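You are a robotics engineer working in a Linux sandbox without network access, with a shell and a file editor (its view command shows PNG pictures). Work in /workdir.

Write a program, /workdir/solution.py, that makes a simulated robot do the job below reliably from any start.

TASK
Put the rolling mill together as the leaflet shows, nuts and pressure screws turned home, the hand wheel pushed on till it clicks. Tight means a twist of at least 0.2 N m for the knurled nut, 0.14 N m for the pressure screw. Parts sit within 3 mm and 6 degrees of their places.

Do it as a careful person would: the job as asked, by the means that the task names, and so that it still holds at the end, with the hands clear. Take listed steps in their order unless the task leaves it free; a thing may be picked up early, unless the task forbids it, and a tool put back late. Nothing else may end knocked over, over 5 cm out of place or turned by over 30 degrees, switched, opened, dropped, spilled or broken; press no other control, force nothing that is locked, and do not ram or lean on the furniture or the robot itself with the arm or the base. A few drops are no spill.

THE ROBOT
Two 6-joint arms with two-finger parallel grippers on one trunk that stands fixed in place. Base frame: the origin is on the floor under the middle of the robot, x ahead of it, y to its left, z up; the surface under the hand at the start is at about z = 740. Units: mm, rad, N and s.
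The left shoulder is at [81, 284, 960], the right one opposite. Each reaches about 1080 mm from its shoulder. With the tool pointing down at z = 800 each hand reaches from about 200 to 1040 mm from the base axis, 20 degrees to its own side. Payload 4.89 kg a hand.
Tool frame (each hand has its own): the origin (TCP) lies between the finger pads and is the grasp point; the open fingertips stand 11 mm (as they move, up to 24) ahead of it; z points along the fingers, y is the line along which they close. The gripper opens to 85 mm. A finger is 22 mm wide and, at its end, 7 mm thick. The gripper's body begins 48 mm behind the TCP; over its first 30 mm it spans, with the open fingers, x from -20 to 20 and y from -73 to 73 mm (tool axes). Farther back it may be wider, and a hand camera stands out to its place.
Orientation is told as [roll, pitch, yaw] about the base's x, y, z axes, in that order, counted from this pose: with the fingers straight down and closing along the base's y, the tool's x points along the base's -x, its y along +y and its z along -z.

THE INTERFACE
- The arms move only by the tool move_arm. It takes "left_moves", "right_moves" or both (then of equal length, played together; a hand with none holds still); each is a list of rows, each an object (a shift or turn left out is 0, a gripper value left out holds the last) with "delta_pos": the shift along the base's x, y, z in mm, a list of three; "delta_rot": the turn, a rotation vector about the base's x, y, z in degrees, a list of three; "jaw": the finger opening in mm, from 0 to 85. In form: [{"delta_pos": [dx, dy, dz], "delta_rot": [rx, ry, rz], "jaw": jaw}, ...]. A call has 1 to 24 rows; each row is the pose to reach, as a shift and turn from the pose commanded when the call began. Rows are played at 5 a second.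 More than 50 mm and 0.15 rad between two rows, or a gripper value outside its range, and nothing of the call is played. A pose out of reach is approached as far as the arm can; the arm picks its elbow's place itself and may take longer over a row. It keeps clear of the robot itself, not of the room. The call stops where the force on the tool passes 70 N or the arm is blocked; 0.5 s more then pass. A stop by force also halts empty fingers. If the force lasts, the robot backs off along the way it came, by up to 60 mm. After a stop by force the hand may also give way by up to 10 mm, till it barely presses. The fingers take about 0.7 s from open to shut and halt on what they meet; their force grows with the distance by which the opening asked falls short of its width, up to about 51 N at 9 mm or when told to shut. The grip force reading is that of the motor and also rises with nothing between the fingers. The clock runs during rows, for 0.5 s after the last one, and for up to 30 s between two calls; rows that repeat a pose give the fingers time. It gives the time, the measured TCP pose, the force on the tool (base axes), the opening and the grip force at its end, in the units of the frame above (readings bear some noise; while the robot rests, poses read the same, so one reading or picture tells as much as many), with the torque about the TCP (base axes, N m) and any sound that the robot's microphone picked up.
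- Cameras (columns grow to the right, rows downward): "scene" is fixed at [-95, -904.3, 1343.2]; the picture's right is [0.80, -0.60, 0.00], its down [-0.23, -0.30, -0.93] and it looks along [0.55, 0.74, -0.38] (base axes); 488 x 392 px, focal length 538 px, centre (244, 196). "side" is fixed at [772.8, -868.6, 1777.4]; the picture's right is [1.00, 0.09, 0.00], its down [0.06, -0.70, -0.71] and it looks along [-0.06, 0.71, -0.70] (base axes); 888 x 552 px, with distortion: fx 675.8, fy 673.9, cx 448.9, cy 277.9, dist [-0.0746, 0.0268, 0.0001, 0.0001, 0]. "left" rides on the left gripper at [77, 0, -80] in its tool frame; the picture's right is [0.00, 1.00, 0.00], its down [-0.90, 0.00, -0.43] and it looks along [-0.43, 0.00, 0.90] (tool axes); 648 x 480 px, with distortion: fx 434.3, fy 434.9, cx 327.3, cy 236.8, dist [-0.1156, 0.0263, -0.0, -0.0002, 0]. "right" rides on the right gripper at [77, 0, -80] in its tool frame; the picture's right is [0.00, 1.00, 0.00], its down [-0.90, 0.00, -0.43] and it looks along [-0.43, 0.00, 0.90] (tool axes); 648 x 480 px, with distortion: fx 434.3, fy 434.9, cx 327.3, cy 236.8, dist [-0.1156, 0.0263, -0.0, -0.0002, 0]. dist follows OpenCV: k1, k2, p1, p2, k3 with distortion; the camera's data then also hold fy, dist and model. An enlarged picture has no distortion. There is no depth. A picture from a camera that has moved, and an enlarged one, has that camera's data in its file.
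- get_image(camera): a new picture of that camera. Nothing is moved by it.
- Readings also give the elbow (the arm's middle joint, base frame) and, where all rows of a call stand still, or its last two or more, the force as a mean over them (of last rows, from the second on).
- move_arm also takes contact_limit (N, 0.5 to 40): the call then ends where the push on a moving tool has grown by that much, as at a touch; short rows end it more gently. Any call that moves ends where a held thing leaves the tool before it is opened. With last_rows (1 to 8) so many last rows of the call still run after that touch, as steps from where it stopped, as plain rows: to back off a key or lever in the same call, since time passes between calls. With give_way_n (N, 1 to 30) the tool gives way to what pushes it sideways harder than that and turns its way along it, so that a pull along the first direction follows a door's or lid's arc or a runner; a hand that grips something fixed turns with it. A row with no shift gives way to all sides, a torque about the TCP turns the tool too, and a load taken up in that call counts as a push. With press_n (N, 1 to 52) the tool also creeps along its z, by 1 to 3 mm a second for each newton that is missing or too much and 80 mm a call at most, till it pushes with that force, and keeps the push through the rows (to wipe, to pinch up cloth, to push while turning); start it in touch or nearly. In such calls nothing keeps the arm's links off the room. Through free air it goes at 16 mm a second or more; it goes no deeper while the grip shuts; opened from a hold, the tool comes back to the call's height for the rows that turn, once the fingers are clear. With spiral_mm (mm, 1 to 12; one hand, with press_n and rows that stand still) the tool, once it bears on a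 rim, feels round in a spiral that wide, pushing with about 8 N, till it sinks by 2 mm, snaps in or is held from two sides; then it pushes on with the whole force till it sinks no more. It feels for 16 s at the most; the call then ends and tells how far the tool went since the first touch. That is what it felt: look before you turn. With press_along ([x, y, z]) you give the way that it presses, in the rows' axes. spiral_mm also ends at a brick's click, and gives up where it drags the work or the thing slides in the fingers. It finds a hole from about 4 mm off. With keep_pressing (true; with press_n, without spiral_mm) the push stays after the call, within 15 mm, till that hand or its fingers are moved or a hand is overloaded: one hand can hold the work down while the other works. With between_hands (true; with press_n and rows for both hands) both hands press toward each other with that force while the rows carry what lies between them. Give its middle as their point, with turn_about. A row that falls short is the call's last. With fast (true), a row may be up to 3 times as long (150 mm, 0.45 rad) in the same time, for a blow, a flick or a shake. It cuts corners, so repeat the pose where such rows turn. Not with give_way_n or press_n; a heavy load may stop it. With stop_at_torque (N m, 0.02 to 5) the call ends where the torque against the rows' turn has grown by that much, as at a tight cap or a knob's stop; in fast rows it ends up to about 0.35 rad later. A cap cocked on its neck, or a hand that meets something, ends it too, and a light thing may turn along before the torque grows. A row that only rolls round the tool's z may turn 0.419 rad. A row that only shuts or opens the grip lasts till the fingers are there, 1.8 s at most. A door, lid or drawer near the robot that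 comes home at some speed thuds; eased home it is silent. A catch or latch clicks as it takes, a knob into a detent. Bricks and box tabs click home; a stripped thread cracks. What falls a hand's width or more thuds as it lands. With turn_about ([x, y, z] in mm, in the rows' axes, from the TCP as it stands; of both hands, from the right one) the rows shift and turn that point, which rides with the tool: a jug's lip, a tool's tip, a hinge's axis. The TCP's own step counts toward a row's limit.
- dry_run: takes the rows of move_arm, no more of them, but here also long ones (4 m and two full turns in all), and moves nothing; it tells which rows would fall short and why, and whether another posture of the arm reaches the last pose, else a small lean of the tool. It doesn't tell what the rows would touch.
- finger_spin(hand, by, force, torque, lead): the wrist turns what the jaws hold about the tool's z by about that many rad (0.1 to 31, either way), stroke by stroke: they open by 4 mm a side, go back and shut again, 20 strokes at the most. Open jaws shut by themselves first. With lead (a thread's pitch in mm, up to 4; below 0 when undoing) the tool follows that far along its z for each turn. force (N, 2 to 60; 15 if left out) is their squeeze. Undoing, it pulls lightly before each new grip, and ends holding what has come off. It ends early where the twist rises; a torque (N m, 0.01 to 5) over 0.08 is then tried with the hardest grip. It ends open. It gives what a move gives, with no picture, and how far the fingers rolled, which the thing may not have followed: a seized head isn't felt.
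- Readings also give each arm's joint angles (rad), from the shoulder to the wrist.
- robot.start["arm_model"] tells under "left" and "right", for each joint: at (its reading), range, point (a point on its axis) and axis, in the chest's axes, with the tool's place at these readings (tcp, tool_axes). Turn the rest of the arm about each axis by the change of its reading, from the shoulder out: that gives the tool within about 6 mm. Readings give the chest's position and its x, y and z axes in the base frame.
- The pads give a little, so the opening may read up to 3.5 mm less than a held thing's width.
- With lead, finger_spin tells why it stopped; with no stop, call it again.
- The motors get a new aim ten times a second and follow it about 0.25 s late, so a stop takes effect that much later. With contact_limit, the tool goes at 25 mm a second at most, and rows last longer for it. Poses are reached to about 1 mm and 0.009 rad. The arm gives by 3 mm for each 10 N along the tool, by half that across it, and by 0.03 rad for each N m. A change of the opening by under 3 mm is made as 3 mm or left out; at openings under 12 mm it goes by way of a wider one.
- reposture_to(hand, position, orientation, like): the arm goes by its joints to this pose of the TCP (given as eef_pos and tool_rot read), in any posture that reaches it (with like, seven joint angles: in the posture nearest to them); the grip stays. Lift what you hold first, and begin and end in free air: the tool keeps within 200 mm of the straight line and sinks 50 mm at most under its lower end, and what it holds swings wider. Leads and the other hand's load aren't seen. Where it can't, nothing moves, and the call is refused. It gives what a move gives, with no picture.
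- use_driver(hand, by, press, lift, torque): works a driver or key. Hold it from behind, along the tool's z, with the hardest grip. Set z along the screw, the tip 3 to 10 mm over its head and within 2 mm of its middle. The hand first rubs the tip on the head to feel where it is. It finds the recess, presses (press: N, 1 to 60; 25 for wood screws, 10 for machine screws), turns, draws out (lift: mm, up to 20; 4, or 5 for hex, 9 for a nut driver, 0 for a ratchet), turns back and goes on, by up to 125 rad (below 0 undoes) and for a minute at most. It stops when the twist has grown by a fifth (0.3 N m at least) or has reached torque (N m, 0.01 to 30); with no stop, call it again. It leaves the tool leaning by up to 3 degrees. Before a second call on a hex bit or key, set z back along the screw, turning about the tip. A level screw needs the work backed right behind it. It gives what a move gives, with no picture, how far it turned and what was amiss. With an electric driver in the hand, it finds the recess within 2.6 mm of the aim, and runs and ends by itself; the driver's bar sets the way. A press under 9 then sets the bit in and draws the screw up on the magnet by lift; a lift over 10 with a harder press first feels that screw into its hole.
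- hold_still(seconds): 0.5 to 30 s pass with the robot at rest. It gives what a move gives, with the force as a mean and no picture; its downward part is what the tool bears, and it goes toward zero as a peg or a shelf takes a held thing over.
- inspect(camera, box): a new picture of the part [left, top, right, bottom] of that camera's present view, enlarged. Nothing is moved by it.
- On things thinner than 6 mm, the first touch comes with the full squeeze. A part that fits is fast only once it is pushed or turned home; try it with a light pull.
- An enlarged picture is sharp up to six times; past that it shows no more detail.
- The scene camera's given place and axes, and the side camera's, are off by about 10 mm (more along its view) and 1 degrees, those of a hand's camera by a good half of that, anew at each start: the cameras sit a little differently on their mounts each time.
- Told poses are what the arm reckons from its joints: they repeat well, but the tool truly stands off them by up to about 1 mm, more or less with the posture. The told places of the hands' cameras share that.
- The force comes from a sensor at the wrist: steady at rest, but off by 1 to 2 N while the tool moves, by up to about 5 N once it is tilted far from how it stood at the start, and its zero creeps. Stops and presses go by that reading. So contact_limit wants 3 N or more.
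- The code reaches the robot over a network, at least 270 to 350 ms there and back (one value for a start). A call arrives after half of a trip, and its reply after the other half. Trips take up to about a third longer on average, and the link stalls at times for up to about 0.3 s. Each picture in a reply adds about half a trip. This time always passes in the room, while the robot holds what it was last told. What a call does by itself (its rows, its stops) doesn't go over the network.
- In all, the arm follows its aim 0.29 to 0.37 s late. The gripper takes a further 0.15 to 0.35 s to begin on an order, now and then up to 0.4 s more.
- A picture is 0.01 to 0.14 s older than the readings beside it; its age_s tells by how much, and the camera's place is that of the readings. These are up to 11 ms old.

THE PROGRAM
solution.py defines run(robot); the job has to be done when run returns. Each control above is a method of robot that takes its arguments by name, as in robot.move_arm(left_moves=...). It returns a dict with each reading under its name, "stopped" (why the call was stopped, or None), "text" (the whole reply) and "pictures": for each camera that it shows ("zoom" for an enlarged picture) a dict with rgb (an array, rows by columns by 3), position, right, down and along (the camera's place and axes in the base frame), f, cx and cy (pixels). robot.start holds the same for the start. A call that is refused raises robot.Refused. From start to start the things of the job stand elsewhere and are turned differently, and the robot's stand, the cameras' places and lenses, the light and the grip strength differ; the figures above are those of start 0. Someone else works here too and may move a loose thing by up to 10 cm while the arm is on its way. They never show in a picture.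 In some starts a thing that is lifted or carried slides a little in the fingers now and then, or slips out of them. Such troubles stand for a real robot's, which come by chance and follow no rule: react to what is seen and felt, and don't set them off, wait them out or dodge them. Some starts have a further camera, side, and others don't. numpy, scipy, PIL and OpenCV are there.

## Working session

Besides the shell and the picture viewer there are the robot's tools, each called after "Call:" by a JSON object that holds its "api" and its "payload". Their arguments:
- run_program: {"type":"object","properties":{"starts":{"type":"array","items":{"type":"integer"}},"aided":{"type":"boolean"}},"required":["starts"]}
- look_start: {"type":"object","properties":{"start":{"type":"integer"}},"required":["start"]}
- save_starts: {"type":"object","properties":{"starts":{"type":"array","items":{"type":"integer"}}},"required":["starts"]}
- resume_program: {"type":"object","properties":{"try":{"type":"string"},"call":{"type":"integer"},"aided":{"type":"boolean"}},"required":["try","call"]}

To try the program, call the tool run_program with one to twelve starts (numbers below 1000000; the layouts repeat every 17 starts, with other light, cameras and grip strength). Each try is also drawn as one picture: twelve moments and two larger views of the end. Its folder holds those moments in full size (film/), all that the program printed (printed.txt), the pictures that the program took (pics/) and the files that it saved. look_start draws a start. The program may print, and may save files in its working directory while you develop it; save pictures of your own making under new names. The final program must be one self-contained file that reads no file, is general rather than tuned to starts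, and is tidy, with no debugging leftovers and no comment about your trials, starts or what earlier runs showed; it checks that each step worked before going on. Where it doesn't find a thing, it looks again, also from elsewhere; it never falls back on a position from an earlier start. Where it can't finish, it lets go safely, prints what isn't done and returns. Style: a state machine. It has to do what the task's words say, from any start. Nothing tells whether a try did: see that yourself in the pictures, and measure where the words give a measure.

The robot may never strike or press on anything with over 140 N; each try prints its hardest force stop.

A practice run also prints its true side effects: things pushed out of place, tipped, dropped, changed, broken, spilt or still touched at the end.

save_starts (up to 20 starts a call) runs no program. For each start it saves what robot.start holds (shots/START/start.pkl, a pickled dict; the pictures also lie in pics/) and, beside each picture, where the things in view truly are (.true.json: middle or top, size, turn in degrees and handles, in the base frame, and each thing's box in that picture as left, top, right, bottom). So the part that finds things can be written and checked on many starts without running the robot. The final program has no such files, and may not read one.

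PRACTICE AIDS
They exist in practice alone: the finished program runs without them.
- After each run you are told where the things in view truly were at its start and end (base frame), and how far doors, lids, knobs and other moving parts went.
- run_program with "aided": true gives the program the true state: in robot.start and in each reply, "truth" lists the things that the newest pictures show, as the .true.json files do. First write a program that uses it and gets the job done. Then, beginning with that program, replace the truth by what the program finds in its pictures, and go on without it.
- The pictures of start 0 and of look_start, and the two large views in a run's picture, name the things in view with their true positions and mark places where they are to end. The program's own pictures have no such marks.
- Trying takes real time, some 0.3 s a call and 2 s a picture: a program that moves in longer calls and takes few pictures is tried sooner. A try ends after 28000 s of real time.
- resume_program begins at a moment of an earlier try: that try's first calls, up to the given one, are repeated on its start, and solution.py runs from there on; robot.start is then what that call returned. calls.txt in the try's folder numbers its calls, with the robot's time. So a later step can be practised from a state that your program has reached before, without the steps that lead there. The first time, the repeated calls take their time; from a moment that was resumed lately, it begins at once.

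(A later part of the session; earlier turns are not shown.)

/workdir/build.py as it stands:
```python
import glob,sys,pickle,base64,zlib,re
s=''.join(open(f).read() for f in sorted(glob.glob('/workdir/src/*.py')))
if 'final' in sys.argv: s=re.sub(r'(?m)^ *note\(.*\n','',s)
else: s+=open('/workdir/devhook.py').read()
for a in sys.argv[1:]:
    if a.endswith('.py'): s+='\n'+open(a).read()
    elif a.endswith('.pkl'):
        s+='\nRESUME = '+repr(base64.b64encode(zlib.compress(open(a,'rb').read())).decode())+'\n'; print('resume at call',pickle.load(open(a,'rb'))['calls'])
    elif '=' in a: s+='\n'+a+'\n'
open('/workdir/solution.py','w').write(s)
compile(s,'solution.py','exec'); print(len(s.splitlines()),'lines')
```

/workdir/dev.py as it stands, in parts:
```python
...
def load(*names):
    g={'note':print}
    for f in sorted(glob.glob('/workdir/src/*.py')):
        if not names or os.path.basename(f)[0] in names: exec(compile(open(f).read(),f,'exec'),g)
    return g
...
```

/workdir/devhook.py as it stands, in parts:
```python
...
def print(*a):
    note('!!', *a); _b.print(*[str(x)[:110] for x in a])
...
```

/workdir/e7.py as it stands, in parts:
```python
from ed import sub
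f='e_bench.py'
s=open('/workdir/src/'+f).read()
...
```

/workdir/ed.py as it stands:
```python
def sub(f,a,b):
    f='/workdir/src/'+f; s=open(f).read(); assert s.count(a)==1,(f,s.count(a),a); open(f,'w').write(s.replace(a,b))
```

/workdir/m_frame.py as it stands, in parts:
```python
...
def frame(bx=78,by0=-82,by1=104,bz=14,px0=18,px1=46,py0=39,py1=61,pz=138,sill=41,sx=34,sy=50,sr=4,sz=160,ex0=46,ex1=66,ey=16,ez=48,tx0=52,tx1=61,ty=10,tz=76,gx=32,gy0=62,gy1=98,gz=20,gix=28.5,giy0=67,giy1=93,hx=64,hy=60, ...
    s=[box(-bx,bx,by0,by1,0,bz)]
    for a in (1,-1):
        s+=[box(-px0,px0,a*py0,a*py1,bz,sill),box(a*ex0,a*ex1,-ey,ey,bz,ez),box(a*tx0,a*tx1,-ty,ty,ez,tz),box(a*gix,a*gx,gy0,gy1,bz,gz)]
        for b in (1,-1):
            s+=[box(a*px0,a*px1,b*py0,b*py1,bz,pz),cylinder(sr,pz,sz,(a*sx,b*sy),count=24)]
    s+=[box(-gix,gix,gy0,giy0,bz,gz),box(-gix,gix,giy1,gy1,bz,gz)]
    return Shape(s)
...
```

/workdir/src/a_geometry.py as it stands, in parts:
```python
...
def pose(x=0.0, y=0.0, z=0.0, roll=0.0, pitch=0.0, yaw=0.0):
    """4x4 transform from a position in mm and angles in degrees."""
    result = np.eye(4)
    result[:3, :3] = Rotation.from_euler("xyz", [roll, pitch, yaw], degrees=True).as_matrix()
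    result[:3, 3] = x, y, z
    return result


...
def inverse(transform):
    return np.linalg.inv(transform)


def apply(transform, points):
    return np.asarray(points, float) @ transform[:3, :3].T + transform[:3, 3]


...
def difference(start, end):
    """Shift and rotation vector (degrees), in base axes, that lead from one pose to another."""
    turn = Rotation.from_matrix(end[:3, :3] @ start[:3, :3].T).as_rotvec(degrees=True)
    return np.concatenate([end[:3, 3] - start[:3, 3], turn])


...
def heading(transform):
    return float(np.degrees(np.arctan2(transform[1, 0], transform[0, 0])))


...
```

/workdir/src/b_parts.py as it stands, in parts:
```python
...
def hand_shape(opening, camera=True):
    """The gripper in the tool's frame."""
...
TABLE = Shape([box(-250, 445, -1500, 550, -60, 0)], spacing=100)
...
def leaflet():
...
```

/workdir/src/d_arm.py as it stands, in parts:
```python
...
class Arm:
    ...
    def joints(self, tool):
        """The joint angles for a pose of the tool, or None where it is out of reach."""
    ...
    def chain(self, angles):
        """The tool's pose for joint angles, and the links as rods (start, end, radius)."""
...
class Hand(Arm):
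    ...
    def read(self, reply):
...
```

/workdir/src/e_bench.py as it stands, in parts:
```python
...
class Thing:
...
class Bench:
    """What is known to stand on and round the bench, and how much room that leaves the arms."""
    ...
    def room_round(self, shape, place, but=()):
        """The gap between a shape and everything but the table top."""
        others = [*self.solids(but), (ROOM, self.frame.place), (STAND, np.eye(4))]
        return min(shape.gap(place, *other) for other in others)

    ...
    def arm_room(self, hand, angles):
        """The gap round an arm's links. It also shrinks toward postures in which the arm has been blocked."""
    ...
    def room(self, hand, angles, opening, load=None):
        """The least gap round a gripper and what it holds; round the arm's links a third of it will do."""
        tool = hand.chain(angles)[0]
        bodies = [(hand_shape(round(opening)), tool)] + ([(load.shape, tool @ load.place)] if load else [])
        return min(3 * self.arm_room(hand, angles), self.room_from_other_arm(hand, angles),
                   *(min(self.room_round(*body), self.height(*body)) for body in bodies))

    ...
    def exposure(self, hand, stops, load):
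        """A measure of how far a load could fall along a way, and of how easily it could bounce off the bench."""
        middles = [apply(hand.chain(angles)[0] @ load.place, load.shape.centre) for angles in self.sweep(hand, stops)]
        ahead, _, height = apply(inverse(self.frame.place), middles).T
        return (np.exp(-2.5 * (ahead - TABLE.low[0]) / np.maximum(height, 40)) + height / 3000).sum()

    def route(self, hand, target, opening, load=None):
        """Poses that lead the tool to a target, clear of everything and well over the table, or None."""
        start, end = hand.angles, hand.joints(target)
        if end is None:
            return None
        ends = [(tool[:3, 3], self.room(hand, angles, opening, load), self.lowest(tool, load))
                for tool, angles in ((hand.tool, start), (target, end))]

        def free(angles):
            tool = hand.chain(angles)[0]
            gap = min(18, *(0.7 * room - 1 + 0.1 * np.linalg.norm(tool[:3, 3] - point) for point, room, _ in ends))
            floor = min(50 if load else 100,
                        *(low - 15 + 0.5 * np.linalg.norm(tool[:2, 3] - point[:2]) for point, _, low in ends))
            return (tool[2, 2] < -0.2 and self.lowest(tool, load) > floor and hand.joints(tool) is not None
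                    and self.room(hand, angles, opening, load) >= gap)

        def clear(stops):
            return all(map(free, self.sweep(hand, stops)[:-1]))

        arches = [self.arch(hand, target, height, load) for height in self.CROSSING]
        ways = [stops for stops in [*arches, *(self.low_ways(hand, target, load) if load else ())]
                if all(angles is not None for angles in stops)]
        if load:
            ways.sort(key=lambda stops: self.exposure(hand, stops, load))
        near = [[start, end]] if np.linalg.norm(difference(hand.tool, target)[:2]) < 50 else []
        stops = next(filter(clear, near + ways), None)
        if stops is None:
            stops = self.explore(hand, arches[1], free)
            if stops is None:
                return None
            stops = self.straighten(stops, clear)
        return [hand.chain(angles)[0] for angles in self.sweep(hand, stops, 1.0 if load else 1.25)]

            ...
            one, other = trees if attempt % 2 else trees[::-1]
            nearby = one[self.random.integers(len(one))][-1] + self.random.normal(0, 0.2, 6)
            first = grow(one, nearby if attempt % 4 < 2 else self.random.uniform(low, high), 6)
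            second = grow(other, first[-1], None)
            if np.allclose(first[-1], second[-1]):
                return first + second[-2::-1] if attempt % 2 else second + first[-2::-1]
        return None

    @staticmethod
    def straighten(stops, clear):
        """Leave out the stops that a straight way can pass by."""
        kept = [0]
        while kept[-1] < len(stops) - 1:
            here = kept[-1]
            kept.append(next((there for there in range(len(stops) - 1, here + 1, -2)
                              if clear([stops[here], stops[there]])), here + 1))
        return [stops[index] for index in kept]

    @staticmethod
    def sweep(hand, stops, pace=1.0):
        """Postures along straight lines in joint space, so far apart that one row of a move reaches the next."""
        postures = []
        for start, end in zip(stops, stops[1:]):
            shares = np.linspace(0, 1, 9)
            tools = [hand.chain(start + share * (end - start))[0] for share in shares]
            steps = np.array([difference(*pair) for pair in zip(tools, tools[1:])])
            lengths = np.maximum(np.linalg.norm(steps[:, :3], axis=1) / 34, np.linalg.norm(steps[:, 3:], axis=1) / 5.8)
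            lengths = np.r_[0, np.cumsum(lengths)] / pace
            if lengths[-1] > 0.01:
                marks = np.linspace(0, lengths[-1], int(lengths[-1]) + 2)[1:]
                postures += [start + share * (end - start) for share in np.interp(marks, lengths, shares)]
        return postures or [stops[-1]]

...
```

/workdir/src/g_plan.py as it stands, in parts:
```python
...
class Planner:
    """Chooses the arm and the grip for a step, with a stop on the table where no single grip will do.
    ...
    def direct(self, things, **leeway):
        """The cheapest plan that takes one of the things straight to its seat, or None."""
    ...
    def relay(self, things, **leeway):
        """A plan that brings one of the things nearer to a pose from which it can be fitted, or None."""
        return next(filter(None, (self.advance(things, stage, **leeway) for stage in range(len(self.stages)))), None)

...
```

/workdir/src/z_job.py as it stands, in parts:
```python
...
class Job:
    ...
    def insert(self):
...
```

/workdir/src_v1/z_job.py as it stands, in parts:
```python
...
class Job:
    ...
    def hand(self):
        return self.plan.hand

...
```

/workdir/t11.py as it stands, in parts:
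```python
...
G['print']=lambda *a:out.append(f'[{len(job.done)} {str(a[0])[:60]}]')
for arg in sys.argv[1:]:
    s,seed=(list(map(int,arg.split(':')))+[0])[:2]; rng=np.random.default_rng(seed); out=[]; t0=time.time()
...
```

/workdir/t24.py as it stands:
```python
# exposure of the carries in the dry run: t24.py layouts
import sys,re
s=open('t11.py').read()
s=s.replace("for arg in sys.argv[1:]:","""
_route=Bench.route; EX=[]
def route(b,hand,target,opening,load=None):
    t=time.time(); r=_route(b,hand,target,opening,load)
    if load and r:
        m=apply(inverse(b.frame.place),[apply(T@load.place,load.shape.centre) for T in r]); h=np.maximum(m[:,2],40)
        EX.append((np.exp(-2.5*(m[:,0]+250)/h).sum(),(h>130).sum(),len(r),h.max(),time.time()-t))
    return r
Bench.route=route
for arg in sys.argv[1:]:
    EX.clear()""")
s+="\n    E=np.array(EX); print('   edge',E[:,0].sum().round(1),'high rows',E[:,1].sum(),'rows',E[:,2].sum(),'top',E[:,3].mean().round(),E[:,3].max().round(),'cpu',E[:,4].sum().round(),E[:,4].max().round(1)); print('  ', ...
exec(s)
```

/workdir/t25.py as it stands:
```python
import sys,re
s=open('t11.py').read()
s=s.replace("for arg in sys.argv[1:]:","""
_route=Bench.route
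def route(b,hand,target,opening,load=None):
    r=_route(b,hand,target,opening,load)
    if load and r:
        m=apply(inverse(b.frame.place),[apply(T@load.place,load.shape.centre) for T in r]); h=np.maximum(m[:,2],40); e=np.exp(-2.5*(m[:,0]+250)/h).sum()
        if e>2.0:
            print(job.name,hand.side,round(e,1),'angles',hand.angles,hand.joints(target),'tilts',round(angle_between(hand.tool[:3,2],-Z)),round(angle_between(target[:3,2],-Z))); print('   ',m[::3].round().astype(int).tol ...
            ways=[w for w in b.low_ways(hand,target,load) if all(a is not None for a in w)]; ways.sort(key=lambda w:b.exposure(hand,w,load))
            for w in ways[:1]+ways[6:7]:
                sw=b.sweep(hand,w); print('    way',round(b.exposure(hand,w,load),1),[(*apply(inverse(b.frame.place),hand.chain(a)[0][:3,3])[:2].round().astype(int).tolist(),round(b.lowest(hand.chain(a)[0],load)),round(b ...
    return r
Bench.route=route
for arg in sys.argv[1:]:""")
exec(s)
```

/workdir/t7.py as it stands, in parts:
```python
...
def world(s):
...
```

```bash
cd /workdir && cat > e9.py <<'EOF'
from ed import sub
f='e_bench.py'
s=open('/workdir/src/'+f).read()
a=s.index('        middles = [apply(hand.chain'); b=s.index('    def route(self')
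sub(f,s[a:b],'''        tools = np.array([hand.chain(angles)[0] for angles in stops])
        ahead, _, height, _ = (inverse(self.frame.place) @ tools @ load.place @ np.r_[load.shape.centre, 1]).T
        danger = np.exp(-2.5 * (ahead - TABLE.low[0]) / np.maximum(height, 40)) + height / 3000
        return self.rows_between(tools) @ (danger[:-1] + danger[1:])

''')
sub(f,'''            return all(map(free, self.sweep(hand, stops)[:-1]))
''','''            return all(map(free, stops[-2:0:-1])) and all(map(free, self.sweep(hand, stops, 0.5 if load else 1)[:-1]))
''')
sub(f,'''    @staticmethod
    def sweep(hand, stops, pace=1.0):''','''    @staticmethod
    def rows_between(tools):
        """How many rows of a move it takes to get from each pose to the next."""
        steps = np.array([difference(*pair) for pair in zip(tools, tools[1:])])
        return np.maximum(np.linalg.norm(steps[:, :3], axis=1) / 34, np.linalg.norm(steps[:, 3:], axis=1) / 5.8)

    def sweep(self, hand, stops, pace=1.0):''')
sub(f,'''            steps = np.array([difference(*pair) for pair in zip(tools, tools[1:])])
            lengths = np.maximum(np.linalg.norm(steps[:, :3], axis=1) / 34, np.linalg.norm(steps[:, 3:], axis=1) / 5.8)
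            lengths = np.r_[0, np.cumsum(lengths)] / pace
''','''            lengths = np.r_[0, np.cumsum(self.rows_between(tools))] / pace
''')
EOF
python3 e9.py; export OMP_NUM_THREADS=1 OPENBLAS_NUM_THREADS=1
(timeout 570 python3 t24.py 0 1 2 3 15 9 10 11 12 > o1.txt 2>&1 & timeout 570 python3 t24.py 4 5 6 7 8 13 14 16 > o2.txt 2>&1; wait); cat o1.txt o2.txt | grep -v '^   \[' | cut -c1-220
```

```text
0 [20 The rolling mill is put together.] 1778 rows 25 s
   edge 10.3 high rows 156.0 rows 405.0 top 199.0 269.0 cpu 11.0 1.7
1 [20 The rolling mill is put together.] 1760 rows 33 s
   edge 12.8 high rows 193.0 rows 382.0 top 198.0 268.0 cpu 10.0 1.3
2 X13:0s [20 The rolling mill is put together.] 1963 rows 37 s
   edge 16.8 high rows 267.0 rows 453.0 top 197.0 268.0 cpu 13.0 3.1
3 X19:0s [20 The rolling mill is put together.] 1558 rows 28 s
   edge 8.7 high rows 184.0 rows 426.0 top 192.0 269.0 cpu 13.0 1.8
15 [20 The rolling mill is put together.] 1810 rows 37 s
   edge 16.6 high rows 271.0 rows 429.0 top 201.0 295.0 cpu 20.0 4.7
9 X4:0s XFAIL4:16s [4 Setback: the left arm has no clear way] X4:3s [20 The rolling mill is put together.] 1904 rows 56 s
   edge 47.8 high rows 214.0 rows 470.0 top 183.0 258.0 cpu 16.0 4.2
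10 X9:0s X19:0s [20 The rolling mill is put together.] 1576 rows 35 s
   edge 9.1 high rows 186.0 rows 424.0 top 201.0 269.0 cpu 17.0 4.2
11 X13:0s [20 The rolling mill is put together.] 1733 rows 41 s
   edge 13.8 high rows 189.0 rows 355.0 top 201.0 258.0 cpu 13.0 1.7
12 X19:0s [20 The rolling mill is put together.] 1575 rows 33 s
   edge 8.5 high rows 185.0 rows 385.0 top 200.0 258.0 cpu 16.0 2.5
4 X3:0s X9:0s [20 The rolling mill is put together.] 1958 rows 31 s
   edge 20.0 high rows 197.0 rows 436.0 top 199.0 269.0 cpu 15.0 3.1
5 X0:0s X19:0s [20 The rolling mill is put together.] 1444 rows 24 s
   edge 8.3 high rows 166.0 rows 381.0 top 200.0 269.0 cpu 12.0 1.2
6 X19:0s [20 The rolling mill is put together.] 1627 rows 31 s
   edge 9.6 high rows 171.0 rows 384.0 top 199.0 258.0 cpu 15.0 3.0
7 [20 The rolling mill is put together.] 1966 rows 44 s
   edge 16.4 high rows 232.0 rows 465.0 top 195.0 270.0 cpu 20.0 4.7
8 [20 The rolling mill is put together.] 2024 rows 55 s
   edge 20.2 high rows 191.0 rows 459.0 top 191.0 268.0 cpu 15.0 2.2
13 [20 The rolling mill is put together.] 1736 rows 39 s
   edge 10.4 high rows 178.0 rows 396.0 top 195.0 270.0 cpu 14.0 1.4
14 X19:0s [20 The rolling mill is put together.] 1497 rows 35 s
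   edge 11.3 high rows 162.0 rows 401.0 top 200.0 269.0 cpu 19.0 2.9
16 [20 The rolling mill is put together.] 1735 rows 41 s
   edge 13.6 high rows 218.0 rows 421.0 top 193.0 271.0 cpu 16.0 2.7
```

```bash
cd /workdir && for s in 208 213 206; do echo "--- $s"; grep -n -B16 -A22 "does not go in\|can't be fitted" runs/035_start$s/log.txt | cut -c1-190; done; grep -n -B8 -A8 "push_home" runs/035_start206/log.txt | cut -c1-250 | tail -40
```

```text
--- 208
818-  #417 t=1956 move l24  -> [ 689.5  116.9 1088.3] F[-0.4  0.3 -1.5] w56.0 g44.4 
819-  #418 t=1960 move l14  -> [ 749.8  136.8 1053. ] F[-0.3  0.  -1.4] w56.0 g44.3 
820-== align step 18 gear guard cpu 82
821-  [p131 left]
822-hold 0.93 [ 0.25  0.09 -0.32  0.02  0.01  0.01]
823-error [ 0.36 -0.47 -0.18  0.14 -0.12  0.1 ]
824-  #420 t=1968 move l18 contact=5.0 -> [750.3 136.7 882.8] F[-0.5  0.3 -1.3] w56.0 g44.6 
825-  [p132 left]
826-== insert step 18 gear guard cpu 83
827-  #422 t=1970 move l4 contact=7.0 -> [750.5 136.7 882.2] F[-0.7  0.4  0.2] w56.0 g44.6 STOP stopped in row 3 (left hand): the force on the tool changed by as much as was asked; the c
828-short 14.29
829-  #423 t=1981 move l8 press_n=12 press_a=[ 0.  0. -1.] spiral_=4 -> [748.4 138.8 872.5] F[0.5 1.6 0.9] w56.0 g44.7 STOP stopped in row 8 (left hand): it sank and bears again, or is held 
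830-     TEXT the left tool went since the first touch: [-2.0, 2.0, -9.8] | stopped in row 8 (left hand): it sank and bears again, or is held from two sides; the commanded pose is now the me
831-  #424 t=1982 move l1  -> [748.4 138.5 876.5] F[-0.2  0.2 -1.7] w56.0 g44.5 
832-  #425 t=1984 move l3 contact=7.0 -> [748.7 138.7 872.2] F[-0.4  0.7 -0.3] w56.0 g44.3 STOP stopped in row 3 (left hand): the force on the tool changed by as much as was asked; the c
833-short 4.05
834:!! Setback: the gear guard does not go in
835-== recover step 18 gear guard cpu 83
836-== withdraw step 18 gear guard cpu 83
837-  #426 t=1988 move l19  -> [ 748.4  138.5 1052.6] F[-0.4  0.3 -1.6] w56.0 g44.2 
838-== carry step 18 gear guard cpu 83
839-  #427 t=1990 move l1  -> [ 749.7  137.1 1052.8] F[-0.7  0.5 -1.5] w56.0 g44.5 
840-== align step 18 gear guard cpu 83
841-  [p133 left]
842-hold 0.93 [-0.76 -0.54  4.56  0.39 -0.57  0.18]
843-== withdraw step 18 gear guard cpu 83
844-  #429 t=1992 move l1  -> [ 749.8  137.3 1053.3] F[-0.7  0.4 -1.5] w56.0 g44.7 
845-== carry step 18 gear guard cpu 83
846-  #430 t=1993 move l1  -> [ 749.9  137.5 1056.9] F[-0.4  0.3 -1.6] w56.0 g44.9 
847-== align step 18 gear guard cpu 83
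848-  [p134 left]
849-hold 0.94 [-0.   -0.01 -0.01 -0.   -0.01  0.03]
850-error [ 0.2  -1.66  0.09 -0.25  0.06 -0.02]
851-  #432 t=1995 move l1 contact=5.0 -> [ 749.8  136.3 1058.4] F[-0.1  0.4 -1.5] w56.0 g44.9 
852-  [p135 left]
853-hold 0.94 [-0.02 -0.01  0.    0.   -0.01  0.03]
854-error [ 0.21 -0.49 -0.56 -0.25  0.06  0.01]
855-  #434 t=2004 move l18 contact=5.0 -> [750.2 136.3 887.3] F[-0.4  0.4 -1.5] w56.0 g44.2 
856-  [p136 left]
--- 213
763-  [p121 left]
764-held 0.78 [-0.01  0.15  0.77  0.12 -0.02  0.08] [ 0.33  0.2  -0.45 -0.52  1.33 -0.16]
765-  #395 t=1915 move l3  -> [ 745.6 -118.7  817.8] F[-1.5  0.7 -1.1] w56.0 g43.2 
766-== carry step 16 feed table cpu 83
767-  #396 t=1920 move l17  -> [925.9  99.8 953.8] F[-0.6  0.1 -1.3] w56.0 g43.4 
768-== align step 16 feed table cpu 83
769-  [p122 left]
770-hold 0.81 [-0.36 -0.06  0.44  0.17 -1.03  0.24]
771-error [-0.56 -0.15  0.4  -0.04 -0.06 -0.08]
772-  #398 t=1926 move l10 contact=5.0 -> [925.9  99.5 855.7] F[-0.5  0.2 -1.2] w56.0 g44.2 
773-  [p123 left]
774-hold 0.79 [-0.36 -0.01  0.4  -0.35 -1.12 -0.31]
775-error [-0.87  0.26  0.13 -0.33  1.06 -0.5 ]
776-== withdraw step 16 feed table cpu 84
777-  #400 t=1930 move l10  -> [925.3  99.8 953.8] F[-0.9 -0.1 -1.4] w56.0 g43.6 
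778-== carry step 16 feed table cpu 84
779:!! Setback: the feed table can't be fitted as it is held
780-== recover step 16 feed table cpu 84
781-== put_back step 16 feed table cpu 84
782-== put_down step 16 feed table cpu 84
783-  #401 t=1934 move l15  -> [689.9  66.7 818.4] F[-0.7  0.4 -0.8] w56.0 g43.6 
784-  [p124 left]
785-hold 0.81 [ 0.11  0.1  -0.19  0.27  0.32  0.66]
786-  #403 t=1936 move l2 contact=5.0 -> [690.4  66.3 803.2] F[-0.9  0.8 -0.7] w56.0 g43.7 
787-  #404 t=1939 move l6 contact=5.0 -> [690.7  66.3 778.1] F[-0.2  0.6  1.1] w56.0 g43.6 STOP stopped in row 6 (left hand): the force on the tool changed by as much as was asked; the c
788-  #405 t=1940 move l1 [68] -> [690.7  66.3 778.1] F[-0.3  0.4  1.1] w68.3 g0.1 
789-  #406 t=1942 move l3  -> [684.1  68.2 837.6] F[-0.4  0.   0. ] w68.3 g0.2 
790-== choose step 16 feed table cpu 84
791-plan left feed table [677.17  70.66 755.68] tilt 8.0 skew 0 w 56 goal None
792-== approach step 16 feed table cpu 86
793-  #407 t=1945 move l1 [70] -> [681.7  68.5 837.4] F[-0.4  0.2  0.7] w71.1 g0.1 
794-  [p125 left]
795-seen 0.71 [ 0.06 -0.26 -0.34 -0.05 -0.03 -0.29]
796-== grasp step 16 feed table cpu 86
797-  #409 t=1950 move l7 contact=5.0 -> [689.5  65.6 777.2] F[-1.   0.2  1.4] w71.1 g0.1 
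798-  #410 t=1952 move l1 [0] -> [689.4  65.7 777.4] F[-1.   0.7  1.1] w56.0 g43.2 
799-  [p126 left]
800-held 0.73 [ 0.21 -0.02 -0.04  0.11  0.4  -0.14] [ 0.76  0.05 -0.75  0.24  0.93  0.21]
801-  #412 t=1955 move l3  -> [690.3  65.5 817.6] F[-0.7  0.9 -1.7] w56.0 g43.3 
--- 206
924-short 1.41
925-== release step 19 hand wheel cpu 99
926-  #473 t=2093 move r1 [22] -> [753.2   2.6 829.8] F[-0.7 -1.   0.7] w22.3 g0.1 
927-  #474 t=2095 move r2  -> [710.2   2.  854.4] F[ 0.4 -0.2  1.8] w22.3 g0.0 
928-== verify step 19 hand wheel cpu 99
929-  #475 t=2098 move r11 [85] -> [726.3   7.3 973.6] F[1.2 0.8 1.6] w84.7 g0.0 
930-  [p147 right]
931-seat 0.65 1.8
932:== push_home step 19 hand wheel cpu 100
933-  #477 t=2104 move r17 [13] -> [799.6 -46.4 841.1] F[ 1.4 -1.6  2.4] w13.3 g0.1 
934-  #478 t=2107 move r4 contact=5.0 -> [799.4 -29.2 815.6] F[ 0.3 -1.5  1.6] w13.3 g0.0 
935-  #479 t=2108 move r3 contact=5.0 -> [799.6 -25.4 815.7] F[ 1.2 -2.2  1.6] w13.3 g0.0 STOP stopped in row 3 (right hand): the force on the tool changed by as much as was asked; the 
936-  #480 t=2111 move r8 press_n=20 press_a=[0. 1. 0.] -> [800.3 -24.8 816.2] F[ -1.1 -21.5   2. ] w13.6 g0.9 
937-  #481 t=2113 move r8 press_n=35 press_a=[0. 1. 0.] -> [800.5 -24.4 816.4] F[ -3.1 -35.    2.5] w13.6 g1.9 
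938-  #482 t=2116 move r8 press_n=44 press_a=[0. 1. 0.] -> [800.5 -23.5 816.5] F[ -4.5 -43.3   5. ] w10.7 g4.5  heard: snap
939-  #483 t=2118 move r4  -> [800.2 -24.  816.1] F[ 0.8 -8.1  2.2] w10.4 g1.0 
940-  #484 t=2119 move r1  -> [798.6 -26.2 814.7] F[ 1.9 -1.9  2.3] w9.9 g0.1 STOP stopped in row 1 (right hand): the held thing left the tool; the commanded pose is now the
```

```bash
cd /workdir && export OMP_NUM_THREADS=1 OPENBLAS_NUM_THREADS=1
(timeout 550 python3 t25.py 9 > o1.txt 2>&1 & timeout 550 python3 -c "
import sys; sys.path.insert(0,'old'); sys.argv=['x','9','9:1','9:2']; exec(open('t24.py').read())" > o2.txt 2>&1; wait); cat o1.txt o2.txt | cut -c1-420
```

```text
double bearing left 6.1 angles [0.07 1.35 0.33 1.93 1.11 2.09] [ 0.36  1.01  0.83  1.31  1.65 -0.14] tilts 30 30
    [[147, 2, 93], [134, 7, 188], [109, 6, 249], [75, -6, 247], [39, -16, 247], [3, -22, 250], [-34, -27, 256], [-66, -31, 250], [-98, -33, 246], [-130, -33, 246], [-160, -32, 248], [-174, -32, 219], [-170, -33, 123]]
    way 3.3 [(144, 10, 65, 23), (135, 31, 59, 17), (124, 53, 56, 15), (111, 74, 54, 15), (97, 95, 55, 25), (82, 115, 58, 27), (66, 135, 62, 24), (44, 127, 63, 14), (15, 94, 60, -7), (-16, 64, 59, -10), (-49, 37, 58, -11), (-83, 13, 59, -2), (-117, -8, 60, 2), (-153, -27, 63, 17), (-171, -35, 40, 24)]
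    way 3.3 [(144, 10, 65, 23), (130, 11, 60, 12), (114, 14, 57, 2), (98, 16, 56, -4), (81, 20, 56, -6), (63, 23, 58, -9), (45, 28, 63, -11), (22, 22, 63, -16), (-5, 8, 60, -14), (-34, -4, 58, -9), (-64, -14, 57, -7), (-94, -22, 58, 4), (-125, -29, 60, 5), (-155, -33, 63, 21), (-171, -35, 40, 24)]
double bearing left 25.6 angles [-0.35  0.86  2.24  4.12  1.9  -2.94] [0.34 0.64 1.9  3.07 1.6  0.07] tilts 60 30
    [[-220, 466, 65], [-248, 429, 78], [-260, 403, 80], [-276, 373, 83], [-266, 343, 83], [-245, 309, 83], [-225, 272, 87], [-209, 231, 93], [-196, 186, 102], [-159, 106, 86], [-142, 18, 84], [-179, -30, 62]]
    way 7.9 [(-222, 469, 65, 20), (-173, 449, 53, -1), (-126, 425, 44, -10), (-80, 395, 40, -5), (-38, 361, 40, 23), (0, 322, 44, 30), (33, 279, 53, 18), (61, 233, 65, 17), (33, 184, 65, 28), (1, 138, 65, 17), (-35, 94, 66, -7), (-75, 55, 66, -7), (-118, 19, 65, 15), (-164, -13, 65, 30), (-188, -28, 40, 29)]
    way 7.9 [(-222, 469, 65, 20), (-189, 444, 57, -2), (-157, 416, 52, -2), (-128, 385, 49, -9), (-101, 351, 49, -5), (-77, 314, 52, 23), (-56, 275, 57, 30), (-39, 233, 65, 30), (-53, 188, 64, 30), (-71, 145, 64, 30), (-92, 104, 64, 23), (-116, 63, 64, 26), (-142, 25, 63, 30), (-172, -11, 64, 30), (-188, -28, 40, 29)]
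9 X4:0s XFAIL4:14s [4 Setback: the left arm has no clear way] X4:3s [20 The rolling mill is put together.] 1904 rows 56 s
9 X4:0s X4:1s [20 The rolling mill is put together.] 1855 rows 24 s
   edge 55.4 high rows 367.0 rows 447.0 top 209.0 283.0 cpu 3.0 1.7
   [2.8, 2.5, 0.6, 5.4, 2.3, 13.7, 3.1, 0.3, 0.5, 3.4, 4.4, 0.8, 1.0, 2.2, 2.1, 0.2, 0.3, 1.2, 2.0, 0.2, 0.8, 1.8, 0.5, 2.7, 0.8]
9:1 X4:0s X4:1s [20 The rolling mill is put together.] 1895 rows 31 s
   edge 57.7 high rows 369.0 rows 468.0 top 211.0 258.0 cpu 3.0 1.7
   [2.8, 2.5, 0.6, 5.4, 2.3, 13.6, 3.1, 0.3, 0.5, 3.3, 4.3, 2.1, 1.9, 2.7, 1.7, 0.2, 0.3, 1.0, 0.3, 0.2, 0.8, 1.4, 2.9, 2.7, 0.8]
9:2 X4:0s X4:1s [20 The rolling mill is put together.] 1945 rows 29 s
   edge 52.5 high rows 344.0 rows 439.0 top 207.0 261.0 cpu 3.0 1.4
   [1.9, 2.6, 0.6, 2.4, 3.2, 16.3, 3.1, 0.3, 0.3, 3.3, 4.3, 0.8, 1.0, 1.5, 2.1, 0.2, 0.3, 1.2, 0.3, 0.2, 0.8, 1.8, 0.5, 2.7, 0.8]
```

```bash
cd /workdir && cat > t26.py <<'EOF'
import sys,re
s=open('t11.py').read()
s=s.replace("for arg in sys.argv[1:]:","""
_route=Bench.route
def route(b,hand,target,opening,load=None):
    n=len(out); r=_route(b,hand,target,opening,load)
    if len(out)>n:
        rel=lambda T:apply(inverse(b.frame.place),T[:3,3]).round().astype(int).tolist()
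        print(out[-1],job.name,hand.side,'load' if load else 'empty',opening,rel(hand.tool),rel(target),'angles',hand.angles,hand.joints(target),'room',round(b.room(hand,hand.angles,opening,load),1),round(b.room(hand,hand.joints(target),opening,load),1))
        if r: print('    ',[rel(T) for T in r[::3]])
    return r
Bench.route=route
for arg in sys.argv[1:]:""")
exec(s)
EOF
export OMP_NUM_THREADS=1 OPENBLAS_NUM_THREADS=1
(timeout 550 python3 t26.py 9 9:1 > o1.txt 2>&1 & timeout 550 python3 -c "
import sys; sys.path.insert(0,'old'); sys.argv=['x','9','9:1']; exec(open('t26.py').read())" > o2.txt 2>&1; wait); cat o1.txt; echo; cat o2.txt | cut -c1-420
```

```text
X4:0s double bearing left empty 85.0 [-11, 91, 205] [-261, 434, 59] angles [ 0.08  0.78  1.    1.83  1.43 -1.23] [-0.3   0.89  2.34  4.24  1.95 -2.91] room 30.0 17.3
     [[-3, 103, 192], [1, 141, 165], [-26, 184, 162], [-99, 232, 185], [-189, 285, 189], [-259, 344, 131], [-297, 395, 90]]
XFAIL4:15s double bearing left load 30 [-222, 469, 69] [-186, -19, 72] angles [-0.35  0.86  2.24  4.12  1.9  -2.94] [0.07 0.79 2.   3.47 0.83 2.44] room 19.0 29.0
X4:3s double bearing left load 30 [-222, 469, 69] [-188, -28, 78] angles [-0.35  0.86  2.24  4.12  1.9  -2.94] [0.34 0.64 1.9  3.07 1.6  0.07] room 19.0 29.5
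     [[-231, 455, 73], [-260, 418, 86], [-273, 394, 89], [-289, 366, 93], [-280, 337, 93], [-258, 304, 94], [-238, 267, 98], [-222, 227, 104], [-210, 183, 114], [-171, 105, 100], [-151, 19, 99], [-188, -28, 78]]
9 X4:0s XFAIL4:15s [4 Setback: the left arm has no clear way] X4:3s [20 The rolling mill is put together.] 1904 rows 57 s
X4:0s double bearing left empty 85.0 [-11, 91, 205] [-261, 434, 59] angles [ 0.08  0.78  1.    1.83  1.43 -1.23] [-0.3   0.89  2.34  4.24  1.95 -2.91] room 30.0 17.3
     [[-3, 103, 192], [1, 141, 165], [-26, 184, 162], [-99, 232, 185], [-189, 285, 189], [-259, 344, 131], [-297, 395, 90]]
X4:12s double bearing left load 30 [-222, 469, 69] [-185, -19, 72] angles [-0.35  0.86  2.24  4.12  1.9  -2.94] [0.07 0.8  2.   3.46 0.82 2.43] room 19.0 28.9
     [[-225, 465, 71], [-233, 456, 77], [-240, 446, 82], [-249, 437, 87], [-261, 415, 107], [-290, 365, 149], [-273, 335, 144], [-260, 303, 140], [-250, 271, 137], [-242, 238, 136], [-238, 205, 137], [-236, 173, 140], [-237, 141, 144], [-241, 110, 150], [-247, 80, 158], [-254, 52, 167], [-264, 26, 179], [-244, 10, 158], [-213, -3, 118], [-185, -19, 72]]
9:1 X4:0s X4:12s [20 The rolling mill is put together.] 1934 rows 56 s

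X4:0s double bearing left empty 85.0 [-11, 91, 205] [-261, 434, 59] angles [ 0.08  0.78  1.    1.83  1.43 -1.23] [-0.3   0.89  2.34  4.24  1.95 -2.91] room 30.0 17.3
     [[-3, 103, 192], [1, 141, 165], [-26, 184, 162], [-99, 232, 185], [-189, 285, 189], [-259, 344, 131], [-297, 395, 90]]
X4:1s double bearing left load 30 [-222, 469, 69] [-186, -19, 72] angles [-0.35  0.86  2.24  4.12  1.9  -2.94] [0.07 0.79 2.   3.47 0.83 2.44] room 19.0 29.0
     [[-230, 453, 84], [-258, 411, 128], [-260, 374, 161], [-202, 334, 183], [-153, 289, 214], [-113, 238, 255], [-93, 197, 280], [-92, 179, 261], [-93, 162, 243], [-95, 145, 224], [-98, 128, 207], [-103, 111, 190], [-109, 95, 173], [-116, 79, 157], [-124, 64, 143], [-133, 49, 129], [-142, 34, 116], [-152, 20, 103], [-163, 6, 92], [-174, -6, 82], [-186, -19, 72]]
9 X4:0s X4:1s [20 The rolling mill is put together.] 1855 rows 25 s
X4:0s double bearing left empty 85.0 [-11, 91, 205] [-261, 434, 59] angles [ 0.08  0.78  1.    1.83  1.43 -1.23] [-0.3   0.89  2.34  4.24  1.95 -2.91] room 30.0 17.3
     [[-3, 103, 192], [1, 141, 165], [-26, 184, 162], [-99, 232, 185], [-189, 285, 189], [-259, 344, 131], [-297, 395, 90]]
X4:1s double bearing left load 30 [-222, 469, 69] [-185, -19, 72] angles [-0.35  0.86  2.24  4.12  1.9  -2.94] [0.07 0.8  2.   3.46 0.82 2.43] room 19.0 28.9
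     [[-229, 450, 78], [-253, 399, 104], [-283, 355, 131], [-232, 279, 141], [-197, 197, 159], [-179, 110, 185], [-169, 98, 173], [-161, 86, 162], [-154, 75, 151], [-148, 63, 141], [-143, 53, 132], [-140, 43, 124], [-137, 33, 117], [-135, 24, 111], [-133, 16, 106], [-132, 8, 102], [-131, 0, 100], [-131, -6, 98], [-131, -12, 98], [-131, -17, 99], [-185, -19, 72]]
9:1 X4:0s X4:1s [20 The rolling mill is put together.] 1895 rows 33 s
```

```bash
cd /workdir && cat > e10.py <<'EOF'
from ed import sub
f='e_bench.py'
sub(f,'''        def free(angles):
''','''        def free(angles, headroom=100):
''')
sub(f,'''            floor = min(50 if load else 100,
                        *(low - 15 + 0.5 * np.linalg.norm(tool[:2, 3] - point[:2]) for point, _, low in ends))
''','''            floor = min(headroom, *(low - 15 + np.linalg.norm(tool[:2, 3] - point[:2]) / 2 for point, _, low in ends))
''')
sub(f,'''        def clear(stops):
            return all(map(free, stops[-2:0:-1])) and all(map(free, self.sweep(hand, stops, 0.5 if load else 1)[:-1]))
''','''        def clear(stops):
            return all(map(free, self.sweep(hand, stops)[:-1]))

        def clear_low_down(stops):
            return (all(free(angles, 50) for angles in stops[-2:0:-1])
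                    and all(free(angles, 50) for angles in self.sweep(hand, stops, 0.5)[:-1]))
''')
sub(f,'filter(clear, near + ways)','filter(clear_low_down if load else clear, near + ways)')
EOF
python3 e10.py; export OMP_NUM_THREADS=1 OPENBLAS_NUM_THREADS=1
(timeout 570 python3 t11.py 9 9:1 9:2 9:3 0:1 1:1 2:1 3:1 4:1 5:1 6:1 > o1.txt 2>&1 & timeout 570 python3 t11.py 7:1 8:1 10:1 11:1 12:1 13:1 14:1 15:1 16:1 8:2 7:2 > o2.txt 2>&1; wait); cat o1.txt o2.txt | cut -c1-260
```

```text
9 X4:0s X4:1s [20 The rolling mill is put together.] 1902 rows 36 s
9:1 X4:0s X4:1s [20 The rolling mill is put together.] 1937 rows 45 s
9:2 X4:0s X4:1s [20 The rolling mill is put together.] 2002 rows 40 s
9:3 X4:0s X4:9s [20 The rolling mill is put together.] 1889 rows 48 s
0:1 [20 The rolling mill is put together.] 1796 rows 29 s
1:1 [2 Setback: the long roller can't be fitted as it is held] [13 Setback: no way is found to take the knurled nut] [13 Not done: knurled nut, pressure screw, pressure screw, feed ] [('knurl', [111.0, -48.0, 7.0])][850. 100.] 1316 rows 124 s
2:1 [20 The rolling mill is put together.] 1958 rows 43 s
3:1 X19:0s [20 The rolling mill is put together.] 1591 rows 34 s
4:1 X3:0s X9:0s [20 The rolling mill is put together.] 2002 rows 33 s
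5:1 X0:0s [20 The rolling mill is put together.] 1489 rows 28 s
6:1 X19:0s [20 The rolling mill is put together.] 1605 rows 32 s
7:1 [20 The rolling mill is put together.] 1894 rows 44 s
8:1 X13:0s [20 The rolling mill is put together.] 2060 rows 67 s
10:1 X9:0s X19:0s [20 The rolling mill is put together.] 1601 rows 35 s
11:1 [20 The rolling mill is put together.] 1734 rows 37 s
12:1 X19:0s [20 The rolling mill is put together.] 1583 rows 32 s
13:1 X12:0s [20 The rolling mill is put together.] 1730 rows 41 s
14:1 X19:0s [20 The rolling mill is put together.] 1485 rows 32 s
15:1 [20 The rolling mill is put together.] 1814 rows 40 s
16:1 [20 The rolling mill is put together.] 1764 rows 42 s
8:2 [20 The rolling mill is put together.] 1963 rows 54 s
7:2 [20 The rolling mill is put together.] 1901 rows 45 s
```

```bash
cd /workdir && cat > t27.py <<'EOF'
# map of where a lying part has a plan: t27.py layout stepindex
from t7 import *
s,k=int(sys.argv[1]),int(sys.argv[2]); b=world(s); L=leaflet()
b.things=[t for t in b.things if not t.loose]+[Thing(st.kind,b.frame.place@st.seat,False) for st in L[:k]]
print('frame',b.frame.place[:2,3],'leaflet',(inverse(b.frame.place)@b.leaflet.place)[:2,3],heading(b.leaflet.place))
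P_=Planner(b,L[k]); kind=L[k].kind
for x in (230,200,170,150,130,110,95):
    row=''
    for y in range(400,-401,-50):
        t=Thing(kind,b.frame.place@pose(x,y,yaw=30)@kind.rests[0])
        if b.room_round(kind.shape,t.place)<2: row+=' '; continue
        b.things.append(t); row+='D' if P_.direct([t]) else 'R' if P_.relay([t]) else 'm' if P_.direct([t],margin=1.0) else '.'; b.things.remove(t)
    print(x,row,flush=True)
t=Thing(kind,b.frame.place@pose(111,-48)@kind.rests[0])
for h in b.hands:
    for tilt in (0,5,10,15,20,30):
        for yaw in (0,90,180,270):
            T=pose(*t.centre)@pose(pitch=-tilt)@pose(yaw=yaw)@pose(pitch=180)@pose(z=-18); a=h.joints(T)
            print(h.side,tilt,yaw,None if a is None else (round(b.arm_room(h,a)),round(b.room_round(hand_shape(39),T))),end=' | ')
        print()
EOF
export OMP_NUM_THREADS=1 OPENBLAS_NUM_THREADS=1; (timeout 570 python3 t27.py 1 12 > o1.txt 2>&1 & timeout 570 python3 t27.py 2 12 > o2.txt 2>&1; wait); cat o1.txt o2.txt
```

```text
frame [850. 100.] leaflet [170.59 -44.7 ] -0.8977647676750096
230 DDDDD         mDD
200 DDDDD         DDD
170 DDDDD         DDD
150 DDDDDDDDmmDDDDDDD
130 DD   DDDmmDDD  DD
110 DD   Dmm..DDD  DD
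95 DD   Dm...DDD  DD
left 0 0 None | left 0 90 None | left 0 180 None | left 0 270 None | 
left 5 0 None | left 5 90 None | left 5 180 None | left 5 270 None | 
left 10 0 None | left 10 90 None | left 10 180 None | left 10 270 None | 
left 15 0 (-23, -12) | left 15 90 (-23, -12) | left 15 180 (-23, -12) | left 15 270 (-23, -12) | 
left 20 0 (-34, -21) | left 20 90 (-34, -21) | left 20 180 (-34, -21) | left 20 270 (-34, -21) | 
left 30 0 (-42, -24) | left 30 90 (-42, -24) | left 30 180 (-42, -24) | left 30 270 (-42, -24) | 
right 0 0 None | right 0 90 None | right 0 180 None | right 0 270 None | 
right 5 0 None | right 5 90 None | right 5 180 None | right 5 270 None | 
right 10 0 None | right 10 90 None | right 10 180 None | right 10 270 None | 
right 15 0 None | right 15 90 None | right 15 180 None | right 15 270 None | 
right 20 0 None | right 20 90 None | right 20 180 None | right 20 270 None | 
right 30 0 (-42, -24) | right 30 90 (-42, -24) | right 30 180 (-42, -24) | right 30 270 (-42, -24) | 
frame [800. 100.] leaflet [211.66 -31.26] 3.3205714474634562
230 DDDD.         DDD
200 DDDDD    mDDDDDDD
170 DDDDDDDDDDDDDDDDD
150 DDDDDDDDDDDDDDDDD
130 DD   DDDDDDDD  DD
110 DD   DDDDmDDD  DD
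95 DD   DD.m.DDD  DD
left 0 0 None | left 0 90 None | left 0 180 None | left 0 270 None | 
left 5 0 (5, -8) | left 5 90 (5, -10) | left 5 180 (5, -1) | left 5 270 (5, -10) | 
left 10 0 (-10, -10) | left 10 90 (-10, -10) | left 10 180 (-10, -5) | left 10 270 (-10, -10) | 
left 15 0 (-23, -12) | left 15 90 (-23, -12) | left 15 180 (-23, -12) | left 15 270 (-23, -12) | 
left 20 0 (-34, -21) | left 20 90 (-34, -21) | left 20 180 (-34, -21) | left 20 270 (-34, -21) | 
left 30 0 (-42, -24) | left 30 90 (-42, -24) | left 30 180 (-42, -24) | left 30 270 (-42, -24) | 
right 0 0 None | right 0 90 None | right 0 180 None | right 0 270 None | 
right 5 0 None | right 5 90 None | right 5 180 None | right 5 270 None | 
right 10 0 None | right 10 90 None | right 10 180 None | right 10 270 None | 
right 15 0 (-23, -12) | right 15 90 (-23, -12) | right 15 180 (-23, -12) | right 15 270 (-23, -12) | 
right 20 0 (-34, -21) | right 20 90 (-34, -21) | right 20 180 (-34, -21) | right 20 270 (-34, -21) | 
right 30 0 (-42, -24) | right 30 90 (-42, -24) | right 30 180 (-42, -24) | right 30 270 (-42, -24) | 
```

```bash
cd /workdir && export OMP_NUM_THREADS=1 OPENBLAS_NUM_THREADS=1 && python3 build.py final && python3 lint.py; awk 'length>120' solution.py; python3 build.py && rm -rf src_v7 && cp -r src src_v7; df -h /workdir | tail -1; du -sh runs
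```

```text
2421 lines
unused def __post_init__
triple blanks []
note False
2515 lines
/dev/vda        252G  5.5G   76G   7% /
3.9G	runs
```

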